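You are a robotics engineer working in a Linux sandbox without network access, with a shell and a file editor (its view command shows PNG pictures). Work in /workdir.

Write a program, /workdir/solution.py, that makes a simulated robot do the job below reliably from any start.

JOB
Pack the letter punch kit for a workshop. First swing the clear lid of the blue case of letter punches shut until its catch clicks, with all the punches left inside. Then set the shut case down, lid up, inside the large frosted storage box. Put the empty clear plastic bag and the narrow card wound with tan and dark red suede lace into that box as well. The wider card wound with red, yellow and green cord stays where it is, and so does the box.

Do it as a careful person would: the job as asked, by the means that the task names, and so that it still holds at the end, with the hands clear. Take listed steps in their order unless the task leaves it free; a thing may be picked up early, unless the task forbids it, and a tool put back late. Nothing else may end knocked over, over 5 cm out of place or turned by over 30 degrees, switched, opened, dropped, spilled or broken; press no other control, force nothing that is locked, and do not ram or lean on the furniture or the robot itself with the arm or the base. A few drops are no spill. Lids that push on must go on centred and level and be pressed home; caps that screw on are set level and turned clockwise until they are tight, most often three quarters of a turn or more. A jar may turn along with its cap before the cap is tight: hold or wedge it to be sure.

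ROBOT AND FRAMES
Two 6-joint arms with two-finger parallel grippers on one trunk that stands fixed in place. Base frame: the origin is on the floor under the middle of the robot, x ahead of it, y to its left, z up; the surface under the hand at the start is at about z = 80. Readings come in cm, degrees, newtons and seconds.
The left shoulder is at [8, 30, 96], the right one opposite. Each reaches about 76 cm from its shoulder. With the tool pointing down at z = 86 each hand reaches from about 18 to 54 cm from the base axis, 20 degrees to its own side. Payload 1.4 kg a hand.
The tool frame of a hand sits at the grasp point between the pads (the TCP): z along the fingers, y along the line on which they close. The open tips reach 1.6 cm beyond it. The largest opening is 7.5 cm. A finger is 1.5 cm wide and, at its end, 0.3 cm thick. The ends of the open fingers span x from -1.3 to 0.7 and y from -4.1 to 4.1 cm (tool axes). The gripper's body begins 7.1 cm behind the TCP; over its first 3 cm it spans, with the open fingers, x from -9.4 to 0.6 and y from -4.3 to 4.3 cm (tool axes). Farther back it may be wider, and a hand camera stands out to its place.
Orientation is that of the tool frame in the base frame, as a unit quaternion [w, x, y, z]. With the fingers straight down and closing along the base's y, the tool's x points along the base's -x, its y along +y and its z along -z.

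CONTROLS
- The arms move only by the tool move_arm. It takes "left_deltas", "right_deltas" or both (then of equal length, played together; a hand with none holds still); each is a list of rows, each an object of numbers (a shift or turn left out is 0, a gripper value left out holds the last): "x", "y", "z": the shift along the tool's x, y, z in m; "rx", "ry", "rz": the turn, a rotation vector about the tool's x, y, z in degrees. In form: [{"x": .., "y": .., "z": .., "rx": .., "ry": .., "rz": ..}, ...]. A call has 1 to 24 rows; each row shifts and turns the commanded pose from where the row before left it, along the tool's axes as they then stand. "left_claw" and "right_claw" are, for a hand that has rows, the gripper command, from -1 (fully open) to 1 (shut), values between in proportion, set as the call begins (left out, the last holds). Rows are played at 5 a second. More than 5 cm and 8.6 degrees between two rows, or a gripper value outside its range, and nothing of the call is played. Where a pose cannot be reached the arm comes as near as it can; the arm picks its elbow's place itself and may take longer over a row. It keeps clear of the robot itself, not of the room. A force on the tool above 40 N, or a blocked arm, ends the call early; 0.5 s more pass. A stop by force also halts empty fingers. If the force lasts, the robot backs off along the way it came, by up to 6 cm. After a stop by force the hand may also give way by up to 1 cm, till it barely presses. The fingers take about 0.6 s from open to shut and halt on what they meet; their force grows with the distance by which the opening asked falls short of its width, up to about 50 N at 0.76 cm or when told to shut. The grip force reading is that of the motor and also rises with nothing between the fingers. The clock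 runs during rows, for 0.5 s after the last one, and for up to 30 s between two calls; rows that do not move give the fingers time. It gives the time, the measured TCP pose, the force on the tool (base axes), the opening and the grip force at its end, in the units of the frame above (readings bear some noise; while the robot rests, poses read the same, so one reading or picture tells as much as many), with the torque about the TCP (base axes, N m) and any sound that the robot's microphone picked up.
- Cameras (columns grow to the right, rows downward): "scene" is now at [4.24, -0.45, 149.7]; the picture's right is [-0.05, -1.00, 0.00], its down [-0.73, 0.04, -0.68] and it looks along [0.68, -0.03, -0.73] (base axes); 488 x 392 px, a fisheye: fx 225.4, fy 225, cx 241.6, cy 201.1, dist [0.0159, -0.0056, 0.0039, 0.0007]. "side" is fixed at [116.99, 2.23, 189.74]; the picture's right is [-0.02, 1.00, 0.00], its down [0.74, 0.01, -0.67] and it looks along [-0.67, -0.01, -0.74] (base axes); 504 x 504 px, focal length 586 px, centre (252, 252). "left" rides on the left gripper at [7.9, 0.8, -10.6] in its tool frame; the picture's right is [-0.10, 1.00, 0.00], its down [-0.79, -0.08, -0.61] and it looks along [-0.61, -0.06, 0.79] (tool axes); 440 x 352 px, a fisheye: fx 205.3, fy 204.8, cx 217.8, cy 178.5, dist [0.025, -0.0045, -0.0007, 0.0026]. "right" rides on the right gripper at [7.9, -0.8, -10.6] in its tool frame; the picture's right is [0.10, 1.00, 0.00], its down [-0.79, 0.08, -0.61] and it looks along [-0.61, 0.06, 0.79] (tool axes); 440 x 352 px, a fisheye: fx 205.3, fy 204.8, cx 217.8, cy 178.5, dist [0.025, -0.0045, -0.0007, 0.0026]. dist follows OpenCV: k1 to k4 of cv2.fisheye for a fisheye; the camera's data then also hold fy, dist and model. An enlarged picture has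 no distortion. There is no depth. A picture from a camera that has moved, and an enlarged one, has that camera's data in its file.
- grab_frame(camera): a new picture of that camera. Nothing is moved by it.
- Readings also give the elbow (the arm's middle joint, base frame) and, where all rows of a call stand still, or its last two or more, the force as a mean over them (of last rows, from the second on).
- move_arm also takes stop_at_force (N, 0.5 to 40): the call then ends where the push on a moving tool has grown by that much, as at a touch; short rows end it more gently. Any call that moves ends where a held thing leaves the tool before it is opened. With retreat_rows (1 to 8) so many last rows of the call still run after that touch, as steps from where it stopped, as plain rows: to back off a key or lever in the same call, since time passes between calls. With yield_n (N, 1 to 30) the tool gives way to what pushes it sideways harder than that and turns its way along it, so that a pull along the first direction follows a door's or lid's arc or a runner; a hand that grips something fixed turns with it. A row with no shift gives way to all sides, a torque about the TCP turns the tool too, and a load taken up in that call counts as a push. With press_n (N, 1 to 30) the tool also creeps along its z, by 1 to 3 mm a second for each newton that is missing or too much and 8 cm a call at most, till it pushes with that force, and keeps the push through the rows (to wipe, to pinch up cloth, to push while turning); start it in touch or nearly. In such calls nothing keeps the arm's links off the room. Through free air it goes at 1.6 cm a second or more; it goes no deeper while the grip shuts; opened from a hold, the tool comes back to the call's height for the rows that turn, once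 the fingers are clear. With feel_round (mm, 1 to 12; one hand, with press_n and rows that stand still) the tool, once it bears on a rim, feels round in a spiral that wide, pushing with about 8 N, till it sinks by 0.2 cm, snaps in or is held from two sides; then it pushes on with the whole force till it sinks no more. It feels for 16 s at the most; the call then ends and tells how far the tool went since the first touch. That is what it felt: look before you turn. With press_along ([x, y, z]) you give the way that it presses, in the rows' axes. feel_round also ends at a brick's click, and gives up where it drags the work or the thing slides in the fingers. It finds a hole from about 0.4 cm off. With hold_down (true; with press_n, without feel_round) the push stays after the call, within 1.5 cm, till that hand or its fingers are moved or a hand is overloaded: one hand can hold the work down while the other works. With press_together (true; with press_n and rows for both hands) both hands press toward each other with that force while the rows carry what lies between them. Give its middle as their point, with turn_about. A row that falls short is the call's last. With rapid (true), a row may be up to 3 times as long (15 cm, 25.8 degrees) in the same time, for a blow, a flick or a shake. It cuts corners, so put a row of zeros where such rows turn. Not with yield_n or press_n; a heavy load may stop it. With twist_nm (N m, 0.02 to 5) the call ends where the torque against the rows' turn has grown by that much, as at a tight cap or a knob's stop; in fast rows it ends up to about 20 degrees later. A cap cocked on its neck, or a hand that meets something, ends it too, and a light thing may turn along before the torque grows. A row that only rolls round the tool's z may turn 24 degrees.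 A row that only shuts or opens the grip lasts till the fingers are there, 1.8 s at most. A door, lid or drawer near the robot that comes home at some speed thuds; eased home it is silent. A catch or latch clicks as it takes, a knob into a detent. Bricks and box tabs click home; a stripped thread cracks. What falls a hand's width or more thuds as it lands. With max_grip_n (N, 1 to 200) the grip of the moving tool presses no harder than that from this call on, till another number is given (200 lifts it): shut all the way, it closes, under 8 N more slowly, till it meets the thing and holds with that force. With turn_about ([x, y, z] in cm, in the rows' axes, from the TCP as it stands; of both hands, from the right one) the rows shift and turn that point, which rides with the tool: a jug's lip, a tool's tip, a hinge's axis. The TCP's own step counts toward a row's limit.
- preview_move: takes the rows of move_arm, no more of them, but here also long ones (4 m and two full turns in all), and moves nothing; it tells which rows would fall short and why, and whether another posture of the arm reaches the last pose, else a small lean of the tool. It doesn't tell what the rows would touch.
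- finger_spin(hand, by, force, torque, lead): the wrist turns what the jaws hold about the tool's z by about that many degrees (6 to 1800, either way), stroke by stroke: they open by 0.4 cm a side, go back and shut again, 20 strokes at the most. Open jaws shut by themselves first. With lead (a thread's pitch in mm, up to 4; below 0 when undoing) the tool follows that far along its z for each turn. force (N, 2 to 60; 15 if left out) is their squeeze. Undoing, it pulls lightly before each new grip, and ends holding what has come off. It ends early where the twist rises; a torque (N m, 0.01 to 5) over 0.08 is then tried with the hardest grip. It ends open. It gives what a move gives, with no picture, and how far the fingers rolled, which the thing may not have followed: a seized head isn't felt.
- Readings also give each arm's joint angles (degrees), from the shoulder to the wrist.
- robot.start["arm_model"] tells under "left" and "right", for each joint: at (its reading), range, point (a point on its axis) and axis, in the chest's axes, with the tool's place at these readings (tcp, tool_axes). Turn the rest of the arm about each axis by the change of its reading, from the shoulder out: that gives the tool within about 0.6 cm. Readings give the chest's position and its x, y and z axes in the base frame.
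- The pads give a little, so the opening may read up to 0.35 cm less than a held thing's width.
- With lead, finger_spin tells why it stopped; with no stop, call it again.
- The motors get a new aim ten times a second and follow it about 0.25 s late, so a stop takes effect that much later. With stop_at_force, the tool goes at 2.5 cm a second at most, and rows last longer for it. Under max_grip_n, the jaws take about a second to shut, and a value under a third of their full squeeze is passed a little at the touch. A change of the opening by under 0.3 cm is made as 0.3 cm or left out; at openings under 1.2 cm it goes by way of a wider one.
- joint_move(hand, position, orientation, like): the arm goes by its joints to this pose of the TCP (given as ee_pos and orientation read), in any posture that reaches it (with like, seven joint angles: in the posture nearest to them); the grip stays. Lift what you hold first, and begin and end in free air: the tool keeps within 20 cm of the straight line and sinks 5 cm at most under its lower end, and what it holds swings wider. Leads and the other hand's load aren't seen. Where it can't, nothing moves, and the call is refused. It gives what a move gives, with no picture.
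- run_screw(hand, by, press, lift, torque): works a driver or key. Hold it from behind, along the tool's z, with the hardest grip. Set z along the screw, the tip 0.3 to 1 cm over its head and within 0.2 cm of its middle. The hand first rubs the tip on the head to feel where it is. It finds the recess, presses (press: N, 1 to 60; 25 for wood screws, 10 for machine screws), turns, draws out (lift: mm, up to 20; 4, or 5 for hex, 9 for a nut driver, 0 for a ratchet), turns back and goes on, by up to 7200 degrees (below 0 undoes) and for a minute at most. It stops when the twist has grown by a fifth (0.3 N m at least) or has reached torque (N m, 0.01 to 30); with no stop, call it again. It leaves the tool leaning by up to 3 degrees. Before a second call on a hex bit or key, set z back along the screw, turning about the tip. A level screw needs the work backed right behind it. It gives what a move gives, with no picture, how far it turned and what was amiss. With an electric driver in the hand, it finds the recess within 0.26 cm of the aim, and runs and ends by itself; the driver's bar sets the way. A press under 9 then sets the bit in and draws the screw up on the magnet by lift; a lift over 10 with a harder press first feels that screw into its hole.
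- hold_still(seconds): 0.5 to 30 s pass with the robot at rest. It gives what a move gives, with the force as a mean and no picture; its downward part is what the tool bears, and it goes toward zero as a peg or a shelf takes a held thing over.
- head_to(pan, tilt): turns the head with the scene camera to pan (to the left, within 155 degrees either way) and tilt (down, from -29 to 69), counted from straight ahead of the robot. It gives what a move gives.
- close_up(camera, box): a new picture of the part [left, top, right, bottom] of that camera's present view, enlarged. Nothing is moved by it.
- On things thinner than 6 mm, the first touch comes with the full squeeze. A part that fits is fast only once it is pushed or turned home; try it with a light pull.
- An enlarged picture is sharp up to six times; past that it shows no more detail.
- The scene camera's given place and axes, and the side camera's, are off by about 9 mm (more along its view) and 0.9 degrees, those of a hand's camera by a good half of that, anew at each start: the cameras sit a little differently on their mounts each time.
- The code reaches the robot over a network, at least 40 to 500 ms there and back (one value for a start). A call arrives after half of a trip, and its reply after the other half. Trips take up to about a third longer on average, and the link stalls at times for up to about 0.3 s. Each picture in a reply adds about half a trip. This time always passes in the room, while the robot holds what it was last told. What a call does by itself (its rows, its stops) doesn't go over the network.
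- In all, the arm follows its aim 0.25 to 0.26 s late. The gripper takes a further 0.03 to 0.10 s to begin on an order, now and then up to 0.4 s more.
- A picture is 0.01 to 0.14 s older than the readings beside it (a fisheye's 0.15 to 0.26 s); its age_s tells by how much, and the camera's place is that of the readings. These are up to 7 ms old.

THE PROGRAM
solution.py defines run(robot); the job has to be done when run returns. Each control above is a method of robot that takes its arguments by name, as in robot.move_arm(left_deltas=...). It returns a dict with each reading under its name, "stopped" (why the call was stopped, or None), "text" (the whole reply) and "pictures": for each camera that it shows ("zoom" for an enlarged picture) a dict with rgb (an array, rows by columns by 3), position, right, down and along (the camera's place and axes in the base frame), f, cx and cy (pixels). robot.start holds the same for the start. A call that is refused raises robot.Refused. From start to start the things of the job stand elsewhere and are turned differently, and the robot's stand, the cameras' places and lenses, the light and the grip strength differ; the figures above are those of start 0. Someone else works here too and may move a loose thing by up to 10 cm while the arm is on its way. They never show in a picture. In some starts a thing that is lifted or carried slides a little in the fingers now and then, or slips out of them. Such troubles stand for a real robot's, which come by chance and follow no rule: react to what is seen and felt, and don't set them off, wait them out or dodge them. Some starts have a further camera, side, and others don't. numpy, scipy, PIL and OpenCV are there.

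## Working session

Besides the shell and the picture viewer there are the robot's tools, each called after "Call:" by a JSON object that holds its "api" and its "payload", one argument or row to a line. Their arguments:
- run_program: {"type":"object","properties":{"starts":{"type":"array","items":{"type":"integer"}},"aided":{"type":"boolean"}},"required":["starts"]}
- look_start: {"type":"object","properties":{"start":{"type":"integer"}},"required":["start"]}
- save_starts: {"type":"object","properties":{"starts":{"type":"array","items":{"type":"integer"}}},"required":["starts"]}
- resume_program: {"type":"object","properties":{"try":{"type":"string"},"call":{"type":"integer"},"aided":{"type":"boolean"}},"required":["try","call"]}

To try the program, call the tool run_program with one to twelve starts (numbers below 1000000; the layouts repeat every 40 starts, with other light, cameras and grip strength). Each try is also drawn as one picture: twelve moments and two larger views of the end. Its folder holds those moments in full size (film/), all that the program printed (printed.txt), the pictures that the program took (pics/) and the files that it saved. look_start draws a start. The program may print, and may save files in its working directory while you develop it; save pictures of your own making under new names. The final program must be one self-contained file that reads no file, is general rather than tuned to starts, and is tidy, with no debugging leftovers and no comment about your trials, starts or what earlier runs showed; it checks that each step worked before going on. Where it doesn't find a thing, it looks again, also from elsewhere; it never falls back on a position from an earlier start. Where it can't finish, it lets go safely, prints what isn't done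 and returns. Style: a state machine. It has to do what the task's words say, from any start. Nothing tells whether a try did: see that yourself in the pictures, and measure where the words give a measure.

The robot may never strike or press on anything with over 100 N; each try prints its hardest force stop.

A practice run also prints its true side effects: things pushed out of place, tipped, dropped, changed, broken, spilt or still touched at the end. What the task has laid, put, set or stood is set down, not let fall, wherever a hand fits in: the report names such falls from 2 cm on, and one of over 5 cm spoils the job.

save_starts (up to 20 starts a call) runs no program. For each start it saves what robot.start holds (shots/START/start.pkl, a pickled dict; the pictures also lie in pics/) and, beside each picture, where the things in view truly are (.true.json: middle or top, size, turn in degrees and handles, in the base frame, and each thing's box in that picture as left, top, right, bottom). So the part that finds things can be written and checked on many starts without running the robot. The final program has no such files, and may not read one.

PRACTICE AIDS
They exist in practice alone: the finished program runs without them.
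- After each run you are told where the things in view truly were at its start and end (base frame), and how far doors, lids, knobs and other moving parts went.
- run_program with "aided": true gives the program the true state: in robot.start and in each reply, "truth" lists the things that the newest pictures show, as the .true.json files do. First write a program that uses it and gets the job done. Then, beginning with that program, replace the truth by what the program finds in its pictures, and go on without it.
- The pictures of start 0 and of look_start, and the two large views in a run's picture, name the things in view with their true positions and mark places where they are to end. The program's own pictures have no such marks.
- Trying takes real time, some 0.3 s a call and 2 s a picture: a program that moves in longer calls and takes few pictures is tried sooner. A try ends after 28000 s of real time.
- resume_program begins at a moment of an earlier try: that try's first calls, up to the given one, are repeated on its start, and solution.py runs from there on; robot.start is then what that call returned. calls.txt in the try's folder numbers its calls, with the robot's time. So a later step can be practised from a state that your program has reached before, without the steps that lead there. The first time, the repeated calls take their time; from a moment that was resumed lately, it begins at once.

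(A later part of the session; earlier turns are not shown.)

```bash
cd /workdir; cat dev/src/a_geometry.py dev/src/b_arm.py
```

```text
"""Packs the letter punch kit: latches the case, then puts it, the bag and the lace card into the storage box.

The scene camera surveys the bench while the arms are folded away. A planner picks the hand, the grasp and the
place for each thing, by way of a free spot on the table where one hand cannot do it at once. The hand cameras
steer the last part of each approach, and a new survey checks every step before the next one begins.
"""
from collections import Counter
from dataclasses import dataclass, field, replace
from enum import Enum, auto

import cv2
import numpy as np
from scipy import ndimage, optimize
from scipy.spatial.transform import Rotation

# All lengths are in cm and all angles in degrees, in the base frame unless said otherwise.
TABLE_Z = 80.0
TRAVEL_Z = 96.0
BENCH_LOW, BENCH_HIGH = (20.0, -70.0), (66.0, 70.0)
UP = np.array([0.0, 0.0, 1.0])
FINGERS_DOWN = np.diag([-1.0, 1.0, -1.0])
FINGERTIP = np.array([0.0, 0.0, 1.6])
MOST_DROOP = 6.0
REACH = 58.0


# ---------------------------------------------------------------- geometry

def rot(vector):
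    return Rotation.from_rotvec(vector, degrees=True).as_matrix()


def rotvec(matrix):
    return Rotation.from_matrix(matrix).as_rotvec(degrees=True)


def heading(yaw):
    return np.array([np.cos(np.radians(yaw)), np.sin(np.radians(yaw)), 0.0])


def azimuth(vector):
    return float(np.degrees(np.arctan2(vector[1], vector[0])))


def wrap(angle, period=360.0):
    return (angle + period / 2) % period - period / 2


def outside(points, half):
    """Signed distance from a rectangle round the origin, measured along its axes."""
    return (np.abs(points[..., :2]) - half).max(-1)


def tool_axes(yaw, tilt=0.0):
    """Fingers down with the hand camera facing along yaw, then tipped forward by tilt."""
    return rot(yaw * UP) @ rot([0.0, -tilt, 0.0]) @ FINGERS_DOWN


@dataclass
class Pose:
    p: np.ndarray
    R: np.ndarray = field(default_factory=lambda: np.eye(3))

    @staticmethod
    def flat(x, y, z, yaw):
        return Pose(np.array([x, y, z], float), rot(yaw * UP))

    @property
    def yaw(self):
        return azimuth(self.R[:, 0])

    @property
    def slope(self):
        return float(np.degrees(np.arccos(np.clip(self.R[2, 2], -1, 1))))

    def __call__(self, points):
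        return np.asarray(points, float) @ self.R.T + self.p

    def __matmul__(self, other):
        return Pose(self(other.p), self.R @ other.R)

    def inverse(self):
        return Pose(-self.R.T @ self.p, self.R.T)

    def moved(self, shift, turn=(0.0, 0.0, 0.0)):
        return Pose(self.p + shift, rot(turn) @ self.R)

    def toward(self, other, share):
        return self.moved(share * (other.p - self.p), share * rotvec(other.R @ self.R.T))


# ---------------------------------------------------------------- arms

class Kinematics:
    """A base turn, three parallel pitch joints, a side swing and a roll."""

    def __init__(self, model, chest):
        used = [i for i, axis in enumerate(model["axis"]) if any(axis)]
        self.at = np.array(model["at"])[used]
        self.low, self.high = np.array(model["range"])[used].T
        self.points = np.array(model["point"])[used] + chest
        self.axes = np.array(model["axis"])[used]
        self.axes /= np.linalg.norm(self.axes, axis=1, keepdims=True)
        self.tool = Pose(np.array(model["tcp"]) + chest,
                         Rotation.from_matrix(np.array(model["tool_axes"]).T).as_matrix())
        self.base = self.points[0]
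        wrist = self.points[5] + self.axes[5] * ((self.points[4] - self.points[5]) @ self.axes[5])
        self.wrist = self.tool.inverse()(wrist)
        bearing, hand, swing, roll, centre = self._split(self.tool.p, self.tool.R)
        outward = heading(np.degrees(bearing))
        shoulder, elbow, joint = [(q - self.base) @ outward + 1j * q[2] for q in self.points[1:4]]
        self.shoulder = shoulder
        self.lengths = np.abs([elbow - shoulder, joint - elbow, centre - joint])
        self.signs = np.sign([self.axes[0, 2], 1, 1, 1, self.axes[4] @ outward,
                              self.axes[5] @ self.tool.R[:, 2]])
        self.offsets = self.at - self.signs * self._angles(self.tool.p, self.tool.R)

    def _split(self, p, R):
        wrist = p + R @ self.wrist - self.base * [1, 1, 0]
        bearing = np.arctan2(wrist[..., 1], wrist[..., 0])
        c, s = np.cos(bearing)[..., None], np.sin(bearing)[..., None]
        out, side = c * R[..., 0, :] + s * R[..., 1, :], c * R[..., 1, :] - s * R[..., 0, :]
        hand = np.arctan2(R[..., 2, 2], out[..., 2])
        hand = np.where(hand > np.pi / 2, hand - 2 * np.pi, hand)
        centre = np.hypot(wrist[..., 0], wrist[..., 1]) + 1j * wrist[..., 2]
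        return bearing, hand, np.arcsin(np.clip(side[..., 2], -1, 1)), np.arctan2(side[..., 0], side[..., 1]), centre

    def _angles(self, p, R):
        bearing, hand, swing, roll, centre = self._split(p, R)
        upper, fore, last = self.lengths
        span = centre - last * np.exp(1j * hand) - self.shoulder
        cosine = (np.abs(span) ** 2 - upper ** 2 - fore ** 2) / (2 * upper * fore)
        bend = np.arccos(np.clip(cosine, -1, 1))
        lift = np.angle(span) + np.arctan2(fore * np.sin(bend), upper + fore * np.cos(bend))
        return np.degrees(np.stack([bearing, -lift, bend, lift - bend - hand, swing, roll], -1))

    def joints(self, p, R):
        return self.offsets + self.signs * self._angles(p, R)

    def margin(self, p, R):
        """Degrees that the joint nearest to a limit has left; the way to a stretched elbow counts alike."""
        angles = self._angles(p, R)
        joints = self.offsets + self.signs * angles
        upper, fore, _ = self.lengths
        slack = upper + fore - np.abs(upper + fore * np.exp(1j * np.radians(angles[..., 2])))
        return np.minimum(np.minimum(joints - self.low, self.high - joints).min(-1), 2.5 * slack - 2)

    def pose(self, joints):
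        chain = Pose(np.zeros(3))
        for axis, point, angle in zip(self.axes, self.points, joints - self.at):
            turn = rot(axis * angle)
            chain = chain @ Pose(point - turn @ point, turn)
        return chain @ self.tool

    def leaned(self, pose, angle):
        """The pose with the fingers tipped away from the arm's base."""
        return pose.moved(0.0, angle * heading(azimuth(pose.p - self.base) - 90))

    def least_lean(self, pose, room):
        """The smallest lean that leaves the joints so much room, or else the best one."""
        angles = np.arange(-30.0, 61.0)
        turns = rot(angles[:, None] * heading(azimuth(pose.p - self.base) - 90))
        return angles[np.argmax(np.minimum(self.margin(pose.p, turns @ pose.R), room) - 0.03 * np.abs(angles))]

    def within_reach(self, pose):
        """The pose, rolled and leaned no more than it takes to keep the joints off their limits."""
        roll = self.joints(pose.p, pose.R)[5]
        excess = roll - np.clip(roll, self.low[5] + 3, self.high[5] - 3)
        pose = Pose(pose.p, pose.R @ rot(-self.signs[5] * excess * UP))
        return self.leaned(pose, self.least_lean(pose, 1.5))


class Link:
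    """The robot's controls together with the latest readings."""

    def __init__(self, robot):
        self.robot = robot
        self.readings = robot.start
        self.clicks = 0

    def call(self, control, **arguments):
        reply = getattr(self.robot, control)(**arguments)
        if "clock" in reply:
            self.readings = reply
            self.clicks += any(line.startswith("heard") and "click" in line
                               for line in reply["text"].splitlines())
        return reply

    def picture(self, camera, box=None):
        if box is None:
            return Picture.read(self.call("grab_frame", camera=camera)["pictures"][camera])
        return Picture.read(self.call("close_up", camera=camera, box=box)["pictures"]["zoom"])


class Hand:
    """An arm, with its aim: the commanded pose, which the soft arm follows only roughly."""

    def __init__(self, link, side):
        self.link, self.side = link, side
        self.sign = 1 if side == "left" else -1
        self.arm = Kinematics(link.readings["arm_model"][side], np.array(link.readings["chest position"]))
        self.aim = self.pose
        self.droop = np.zeros((2, 3))
        self.parked = False
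        self.shut = False
        self.settled = True

    @property
    def pose(self):
        w, x, y, z = self.link.readings[self.side + "_orientation"]
        return Pose(np.array(self.link.readings[self.side + "_ee_pos"]),
                    Rotation.from_quat([x, y, z, w]).as_matrix())

    @property
    def width(self):
        return self.link.readings[self.side + "_width"]

    @property
    def loaded(self):
        return self.shut and self.width > 0.05 and self.link.readings[self.side + "_finger_force"] > 2.0

    def overlook(self, point, R):
        """A pose at travelling height, facing as R does, from which the camera looks steeply down on a point."""
        yaw = azimuth(np.cross(R[:, 1], UP))
        down = Pose(point - 2 * heading(yaw), tool_axes(yaw))
        options = []
        for lean in range(-30, 60, 3):
            R = self.arm.leaned(down, lean).R
            pose = Pose(down.p + R[:, 2] * (TRAVEL_Z - point[2]) / R[2, 2], R)
            options.append((min(self.arm.margin(pose.p, R), 6.0) - 0.03 * abs(lean), pose))
        return max(options, key=lambda option: option[0])[1]

    def tucked(self, bearing):
        """A pose close to the shoulder, in which the arm can turn without sweeping the bench."""
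        return Pose(self.arm.base * [1, 1, 0] + 24 * heading(bearing) + 99 * UP, tool_axes(bearing))

    def _play(self, poses, still, **options):
        rows, way = [], [self.aim, *poses]
        for step in (a.inverse() @ b for a, b in zip(way, poses)):
            rows.append(dict(zip(("x", "y", "z", "rx", "ry", "rz"), map(float, [*step.p / 100, *rotvec(step.R)]))))
        reply = self.link.call("move_arm", **{self.side + "_deltas": rows + [{}] * still}, **options)
        finished = not reply["stopped"] and "out of reach" not in reply["text"]
        self.aim = way[-1] if finished else self.pose
        self.settled = False
        return finished

    def settle(self):
        """Wait till the arm has stopped swaying."""
        for _ in range(8):
            if not self.settled:
                before = self.pose.p
                self.link.call("hold_still", seconds=0.6)
                self.settled = np.linalg.norm(self.pose.p - before) < 0.08
        self.settled = True

    def follow(self, poses, speed=4.0, still=0, **options):
        """Go through the poses, easing in and out; speed is in cm a row. False if stopped."""
        way = [self.aim, *map(self.arm.within_reach, poses)]
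        bends = np.abs(np.diff([self.arm.joints(pose.p, pose.R)[1:3] for pose in way], axis=0)).max(1)
        costs = [max(np.linalg.norm(b.p - a.p) / speed, bend / (1.3 * speed),
                     np.linalg.norm(rotvec(b.R @ a.R.T)) / min(7.5, 3.5 * speed), 1e-6)
                 for a, b, bend in zip(way, way[1:], bends)]
        marks = np.r_[0.0, np.cumsum(costs)]
        calls = int(np.ceil(marks[-1] / 18))
        count = int(np.ceil(marks[-1] / calls + 1.6))
        pace = np.minimum(1.0, 0.4 * np.minimum(np.arange(1, count + 1), np.arange(count, 0, -1)))
        for call in range(calls):
            places = np.interp((call + np.cumsum(pace) / pace.sum()) * marks[-1] / calls, marks, range(len(way)))
            legs = np.minimum(places.astype(int), len(way) - 2)
            steps = [way[i].toward(way[i + 1], place - i) for i, place in zip(legs, places)]
            if not self._play(steps, still, **options):
                return False
        return True

    def grip(self, opening, force=200):
        claw = float(np.clip(1 - opening / 3.75, -1, 1))
        self._play([], 6, **{self.side + "_claw": claw, "max_grip_n": force})
        self.shut = opening == 0

    def column(self, start, height):
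        """Poses straight up from start, leaning just as much as the reach needs."""
        poses, lean = [], 0.0
        for z in np.linspace(start.p[2], height, int(abs(height - start.p[2]) / 1.5) + 2)[1:]:
            pose = Pose(np.r_[start.p[:2], z], start.R)
            lean = max(lean, self.arm.least_lean(pose, 4.0), key=abs)
            poses.append(self.arm.leaned(pose, lean))
        return poses

    def rise(self, height, **options):
        return self.aim.p[2] > height - 0.3 or self.follow(self.column(self.aim, height), **options)

    def swing(self, start, goal):
        """Poses from start to goal by the joints, never sagging between the two."""
        first, last = (self.arm.joints(pose.p, pose.R) for pose in (start, goal))
        poses = []
        for share in np.linspace(0, 1, 12)[1:-1]:
            pose = self.arm.pose(first + share * (last - first))
            pose.p[2] = start.p[2] + share * (goal.p[2] - start.p[2])
            poses.append(pose)
        return poses + [goal]

    def corner(self, pose):
        """The tucked pose by way of which the hand goes between its parking place and a pose over the bench."""
        return self.tucked(min(self.sign * azimuth(pose.p - self.arm.base), 30.0) * self.sign)

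    def travel(self, *goals):
        """Go through poses at travelling height."""
        if not self.rise(TRAVEL_Z, speed=2.5):
            return False
        way = [self.aim, *([self.corner(goals[0])] if self.parked else []), *goals]
        self.parked = False
        return self.follow([pose for a, b in zip(way, way[1:]) for pose in self.swing(a, b)], still=1)

    def come_down(self, goal, speed):
        """Go on at the present height till over the goal, and from there straight down to it."""
        column = self.column(goal, self.aim.p[2])
        return self.follow(self.swing(self.aim, column[-1]) + column[-2::-1] + [goal], speed=speed, still=1)

    def park(self):
        """Fold the arm away beside the robot. There it hardly droops, so its pose also tells its aim."""
        for _ in range(3):
            if not self.parked:
                self.parked = self.travel(self.corner(self.aim), self.tucked(95.0 * self.sign))
                self.parked &= bool(np.linalg.norm(self.pose.p - self.aim.p) < 5.0)
                self.aim = self.pose

    def creep(self, shift):
        return self.follow([self.aim.moved(shift)], speed=1.2, still=1)

    def nudge(self, goal, gain=1.0):
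        """Go to goal, allowing for a running mean of how far the soft arm rests from its aim."""
        pose = self.pose
        self.droop += gain * (np.array([pose.p - self.aim.p, rotvec(pose.R @ self.aim.R.T)]) - self.droop)
        self.droop = np.clip(self.droop, -MOST_DROOP, MOST_DROOP)
        return self.follow([goal.moved(*-self.droop)], speed=1.5, still=1)

    @property
    def lag(self):
        """How far the hand stands above its aim: it grows as the hand comes to bear on something."""
        return self.pose.p[2] - self.aim.p[2]

    def lower(self, goal):
        """Sink to a point in short steps, or till the hand comes to bear; gives the height that is left."""
        free = max(self.lag, 0.0)
        for _ in range(int((self.pose.p[2] - goal[2]) / 1.1) + 3):
            miss = goal - self.pose.p
            if miss[2] > -0.25 or self.lag > free + 1.3:
                break
            if not self.creep(np.r_[0.5 * miss[:2], max(miss[2], -1.1)]):
                break
        return self.pose.p[2] - goal[2]

    def touch_down(self, lowest):
        """Sink till the hand stands still and bears a little on what is under it, but not below lowest."""
        while self.pose.p[2] > lowest:
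            before = self.pose.p[2]
            if not self.creep(-0.7 * UP) or self.lag > (0.9 if before - self.pose.p[2] < 0.2 else 2.2):
                break
```

```bash
cd /workdir; cat dev/src/g_job.py
```

```text
# ---------------------------------------------------------------- the job

class State(Enum):
    PREPARE = auto()
    SURVEY = auto()
    SEARCH = auto()
    DECIDE = auto()
    SHUT_LID = auto()
    PLAN = auto()
    SIGHT_BOX = auto()
    APPROACH = auto()
    ALIGN = auto()
    GRASP = auto()
    LIFT = auto()
    CARRY = auto()
    SET_DOWN = auto()
    RELEASE = auto()
    RECOVER = auto()
    GIVE_UP = auto()
    DONE = auto()


SURVEY_HEAD = dict(pan=0, tilt=60)
OTHER_HEADS = (dict(pan=30, tilt=55), dict(pan=-30, tilt=55), dict(pan=0, tilt=48))
MOST_TRIES = 12
MOST_REGRASPS = 3
MOST_FAULTS = 5

# Sideways offsets for the attempts to get the open fingers down on both sides of a thing.
ENTRY_OFFSETS = (0.0, -0.12, 0.12, -0.24, 0.24, 0.0)
ENTRY_TOLERANCE = 0.1


class Job:
    """A state machine: each state is a method that does one step, checks it and names the next state."""

    def __init__(self, robot):
        self.link = Link(robot)
        self.hands = [Hand(self.link, "left"), Hand(self.link, "right")]
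        self.eyes = Eyes(self.link, self.hands)
        self.planner = Planner(self.hands)
        self.bench = Bench()
        self.last_box = None
        self.latched = False
        self.released = {}  # where each thing was set down, in the box's frame
        self.packed = {}    # where each thing was then seen, in the box's frame
        self.given_up = set()
        self.tries = Counter()
        self.transfer = None

    def run(self):
        state = State.PREPARE
        while state is not State.DONE:
            try:
                state = self.step(state)
            except (self.link.robot.Refused, ValueError) as fault:
                print(f"The step {state.name} broke off: {fault}")
                if state is State.GIVE_UP:
                    break
                state = State.GIVE_UP if self.out_of_tries("fault", MOST_FAULTS) else State.RECOVER
        self.report()

    def step(self, state):
        return getattr(self, state.name.lower())()

    def report(self):
        missing = ["the lid is not latched"] * (not self.latched)
        missing += [f"the {kind.name} was not seen in the box" for kind in KINDS if kind not in self.packed]
        print("Not done: " + "; ".join(missing) if missing else "The kit is packed.")

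    def out_of_tries(self, step, most=MOST_TRIES):
        self.tries[step] += 1
        return self.tries[step] > most

    def grasp_failed(self):
        self.planner.failed.append(self.transfer)
        return State.RECOVER

    def unseen(self):
        return [kind for kind in KINDS if kind not in self.bench.things and kind not in self.packed]

    def prepare(self):
        for hand in self.hands:
            hand.grip(7.5)
            hand.park()
            self.eyes.on[hand].calibrate()
        self.link.call("head_to", **SURVEY_HEAD)
        return State.SURVEY

    def survey(self):
        for hand in self.hands:
            hand.park()
        self.last_box, self.bench = self.bench.box or self.last_box, Bench()
        self.eyes.survey(self.eyes.scene, self.bench, self.last_box, self.released)
        return State.SEARCH if self.bench.box is None or self.unseen() else State.DECIDE

    def other_views(self):
        for head in (*OTHER_HEADS, SURVEY_HEAD):
            self.link.call("head_to", **head)
            yield self.eyes.scene
        for hand in self.hands if self.bench.box is not None else ():
            hand.grip(7.5)
            for bearing in (-35 * hand.sign, 20 * hand.sign):
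                hand.travel(Pose(hand.tucked(bearing).p + 8 * UP, tool_axes(bearing, 15)))
                yield self.eyes.on[hand]
            hand.park()

    def search(self):
        """Look for what the survey missed, with the head turned and from the hands."""
        for camera in self.other_views():
            self.eyes.survey(camera, self.bench, self.last_box, self.released)
            if self.bench.box is not None and not self.unseen():
                break
        self.link.call("head_to", **SURVEY_HEAD)
        for hand in self.hands:
            hand.park()
        return State.GIVE_UP if self.bench.box is None else State.DECIDE

    def decide(self):
        """Note what has been seen in the box, and choose the next step of the job."""
        bench = self.bench
        if CASE in bench.things and CASE not in self.packed and not bench.lid_down:
            self.latched = False
        for kind in set(self.unseen()) & set(self.released):
            print(f"The {kind.name} was set down in the box and shows nowhere else, but cannot be made out there.")
            self.packed[kind] = self.released[kind]
        for kind in KINDS:
            hidden = kind not in bench.things or (kind is CASE and not bench.in_box(bench.things[kind]))
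            if hidden and kind in self.packed:
                bench.things[kind] = bench.box @ self.packed[kind]
            elif kind in bench.things and kind in self.released and bench.in_box(bench.things[kind]):
                self.packed[kind] = bench.box.inverse() @ bench.things[kind]
            else:
                self.packed.pop(kind, None)
        if set(self.packed) == {CASE} and abs(self.packed[CASE].p[1]) < 4.6 and not self.out_of_tries("room", 2):
            del self.packed[CASE]  # it leaves too little room beside it
        if self.latched and len(self.packed) == len(KINDS):
            return State.DONE
        if not self.latched:
            on_table = CASE in bench.things and not bench.in_box(bench.things[CASE])
            return State.SHUT_LID if on_table else State.GIVE_UP
        return State.PLAN

    def shut_lid(self):
        """Draw the lid forward with the shut fingertips and press its front down till the catch clicks."""
        if self.out_of_tries("lid"):
            return State.GIVE_UP
        case, lid_down = self.bench.things[CASE], self.bench.lid_down
        hand, way = self.planner.lid_sweep(case, lid_down)
        hand.grip(7.5)
        hand.travel(hand.overlook(case([1.0, 0.0, 3.0]), way[0].R))
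        seen = self.eyes.first_look(hand, SHUT_CASE if lid_down else OPEN_CASE, case, case)
        if seen is None:
            return State.SURVEY
        way = [Pose((levelled(seen, hand.pose.p) @ case.inverse())(pose.p), pose.R) for pose in way]
        hand.grip(0.0)
        clicks = self.link.clicks
        if hand.come_down(way[0].moved(6 * UP), 2.5) and hand.lower(way[0].p) < 3.0 and hand.follow(way, speed=1.2):
            for depth in (2.4, 1.0, 1.0, 1.0):
                if not hand.follow([hand.aim.moved(-depth * UP)], speed=0.5, still=1) or self.link.clicks > clicks:
                    break
        self.latched = self.link.clicks > clicks
        return State.SURVEY

    def plan(self):
        """Plan for the next thing. One that has dropped into the box is taken up again and set down properly."""
        bench = self.bench
        kind = next((kind for kind in KINDS if kind not in self.packed and kind not in self.given_up), None)
        if kind is None or CASE in self.given_up:
            return State.GIVE_UP
        self.released.pop(kind, None)
        seen = kind in bench.things
        dropped_in = seen and bench.in_box(bench.things[kind])
        self.transfer = self.planner.plan(bench, kind) if seen and not self.out_of_tries(kind) else None
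        if self.transfer is None and dropped_in:
            print(f"The {kind.name} seems to lie in the box, but could not be set down anew.")
            self.released[kind] = bench.box.inverse() @ bench.things[kind]
            return State.DECIDE
        if self.transfer is None:
            print(f"The {kind.name} could not be {'moved' if seen else 'found'}.")
            self.given_up.add(kind)
            return State.PLAN
        if kind is BAG and not dropped_in:
            self.eyes.without_bag = self.eyes.scene.whole()
            self.eyes.bag_was_near += [place.p for place in (self.transfer.source, self.transfer.target)
                                       if not bench.in_box(place)]
        self.transfer.hand.grip(7.5)
        return State.SIGHT_BOX if self.transfer.into_box else State.APPROACH

    def sight_box(self):
        """Look at the box with the hand that will go into it, to have the target in that arm's own terms."""
        transfer, hand = self.transfer, self.transfer.hand
        hand.travel(self.planner.box_view(hand, self.bench.box, transfer.release_pose()))
        box = self.eyes.box_from_hand(hand, self.bench.box)
        if box is not None:
            transfer.shift = box @ self.bench.box.inverse()
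        return State.APPROACH

    def entry_pose(self, clearance):
        """The tool's pose with the fingertips so far above the place where they are to pass the thing's top."""
        transfer = self.transfer
        tips = np.r_[transfer.grasp(FINGERTIP)[:2], transfer.kind.height] + ENTRY_OFFSETS[transfer.attempts] * X
        R = transfer.seen.R @ transfer.grasp.R
        return Pose(transfer.seen(tips) + clearance * UP - R @ FINGERTIP, R)

    def approach(self):
        """Find the thing from well above it. In the box the clear bag does not show, so there the survey has to do."""
        transfer, kind, hand = self.transfer, self.transfer.kind, self.transfer.hand
        offsets, in_box = self.eyes.offsets, self.bench.in_box(transfer.source)
        guess = transfer.shift @ transfer.source if in_box and transfer.shift else offsets.expected(transfer.source)
        hand.travel(hand.overlook(guess(kind.height * UP), guess.R @ transfer.grasp.R))
        hidden = in_box and kind is BAG
        transfer.seen = guess if hidden else self.eyes.first_look(hand, kind.look, transfer.source, guess)
        if transfer.seen is None:
            return self.grasp_failed()
        transfer.shift = transfer.shift or Pose(offsets.at(transfer.target))
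        return State.ALIGN if hand.come_down(self.entry_pose(kind.clearances[0]), 2.5) else self.grasp_failed()

    def align(self):
        """Come down step by step, steering the fingertips by a look at each step."""
        transfer, kind, hand = self.transfer, self.transfer.kind, self.transfer.hand
        last = len(kind.clearances) - 1
        for step, clearance in enumerate(kind.clearances):
            if kind.look is not None:
                transfer.seen = self.eyes.closer_look(hand, kind.look, transfer.seen, True)
            if transfer.seen is None:
                return self.grasp_failed()
            goal = self.entry_pose(kind.clearances[min(step + 1, last)])
            miss = goal(FINGERTIP) - hand.pose(FINGERTIP)
            note("align", clearance, miss @ goal.R[:, 1], miss, rotvec(goal.R @ hand.pose.R.T))
            if step == last or (clearance < 1.0 and abs(miss @ goal.R[:, 1]) < ENTRY_TOLERANCE):
                break
            if not (hand.nudge(goal) if step == 0 else hand.creep(miss)):
                return self.grasp_failed()
        return State.GRASP

    def grasp(self):
        transfer, kind, hand = self.transfer, self.transfer.kind, self.transfer.hand
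        depth = kind.height - transfer.grasp(FINGERTIP)[2]
        goal = self.entry_pose(-depth)(FINGERTIP) - hand.pose.R @ FINGERTIP
        if hand.lower(goal) > (1.0 if kind is CARD else 1.6):
            transfer.attempts += 1
            if transfer.attempts == len(ENTRY_OFFSETS):
                return self.grasp_failed()
            hand.creep((self.entry_pose(kind.clearances[0]).p[2] - hand.aim.p[2] + 0.5) * UP)
            return State.ALIGN
        hand.grip(0.0, kind.force)
        if not kind.widths[0] < hand.width < kind.widths[1]:
            hand.grip(7.5)
            return self.grasp_failed()
        grasp = transfer.seen.inverse() @ hand.pose
        transfer.grasp = Pose(np.r_[0.0, grasp.p[1:]], transfer.grasp.R)
        note("grasped", grasp.p)
        return State.LIFT

    def check_grasp(self):
        """Allow for the case having slid or turned in the fingers."""
        transfer = self.transfer
        if transfer.kind is CASE:
            seen = self.eyes.case_in_hand(transfer.hand, transfer.grasp)
            transfer.grasp = self.planner.regripped(self.bench, transfer, seen)

    def lift(self):
        """Lift the thing straight up. A case that has slid toward the fingertips is put back and gripped anew."""
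        transfer, kind, hand = self.transfer, self.transfer.kind, self.transfer.hand
        width, depth = hand.width, transfer.grasp.p[2]
        if not (hand.rise(kind.carry_z + kind.sag, speed=2.0) and hand.rise(kind.carry_z - hand.lag) and hand.loaded):
            return State.RECOVER
        self.check_grasp()
        slid = kind is CASE and (hand.width < width - 0.15 or transfer.grasp.p[2] > depth + 1.2)
        if slid and not self.out_of_tries("regrasp", MOST_REGRASPS):
            transfer.turn_back()
        return State.CARRY

    def carry(self):
        transfer, kind, hand = self.transfer, self.transfer.kind, self.transfer.hand
        above = hand.column(transfer.release_pose().moved((3.0 + kind.sag) * UP), hand.aim.p[2])[-1]
        if not (hand.follow(hand.swing(hand.aim, above), speed=3.0, still=1) and hand.loaded):
            return State.RECOVER
        if transfer.into_box and self.eyes.box_moved(self.bench.box):
            return State.RECOVER
        self.check_grasp()
        return State.SET_DOWN

    def set_down(self):
        """Go down clear of the box's end wall, close up to it, and sink till the thing stands."""
        transfer, kind, hand = self.transfer, self.transfer.kind, self.transfer.hand
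        goal = transfer.release_pose()
        inward = np.zeros(3)
        if kind is CASE and transfer.into_box:
            inward = (self.bench.box.p - transfer.target.p) * [1, 1, 0]
            inward *= 2.0 / np.linalg.norm(inward)
        start = goal.moved(inward + (3.5 + max(kind.sag, -hand.lag)) * UP)
        going = hand.come_down(start, 1.5) and hand.nudge(goal.moved(inward + 2.5 * UP)) and hand.loaded
        if going:
            self.check_grasp()
            goal = transfer.release_pose()
            going = all(hand.nudge(goal.moved(height * UP), 0.6) for height in (1.6, 1.2)) and hand.loaded
        if not going:
            nearly_there = hand.pose.p[2] < goal.p[2] + 4.0
            return State.RELEASE if nearly_there and not self.holding() else State.RECOVER
        if kind is BAG:
            hand.lower(goal.p)
        else:
            hand.touch_down(goal.p[2] - 2.0)
        note("set down", hand.pose.p - goal.p)
        return State.RELEASE if hand.pose.p[2] < goal.p[2] + 2.2 else self.grasp_failed()

    def release(self):
        transfer, kind, hand = self.transfer, self.transfer.kind, self.transfer.hand
        if hand.lag > 0.5:
            hand.creep((hand.lag - 0.3) * UP)
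        hand.grip(kind.release)
        if self.bench.in_box(transfer.target):
            self.released[kind] = self.bench.box.inverse() @ transfer.target
        elif not transfer.putting_back:
            self.planner.relayed.add(kind)
        hand.follow([hand.aim.moved((kind.height - kind.grip_z + FINGERTIP[2] + 1.8) * UP)], speed=1.0)
        return State.SURVEY

    def holding(self):
        self.link.call("hold_still", seconds=1.0)
        return self.transfer is not None and self.transfer.hand.loaded

    def recover(self):
        """Put a held thing back where it came from, or failing that straight down; then start afresh."""
        transfer = self.transfer
        if not self.holding():
            for hand in self.hands:
                if hand.shut:
                    hand.grip(4.0)
            return State.SURVEY
        if not transfer.putting_back:
            transfer.turn_back()
            return State.LIFT
        transfer.hand.touch_down(TABLE_Z + transfer.kind.grip_z)
        return State.RELEASE

    def give_up(self):
        if self.holding():
            self.transfer.hand.touch_down(TABLE_Z + self.transfer.kind.grip_z)
            self.release()
        for hand in self.hands:
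            hand.park()
        return State.DONE


def run(robot):
    Job(robot).run()
```

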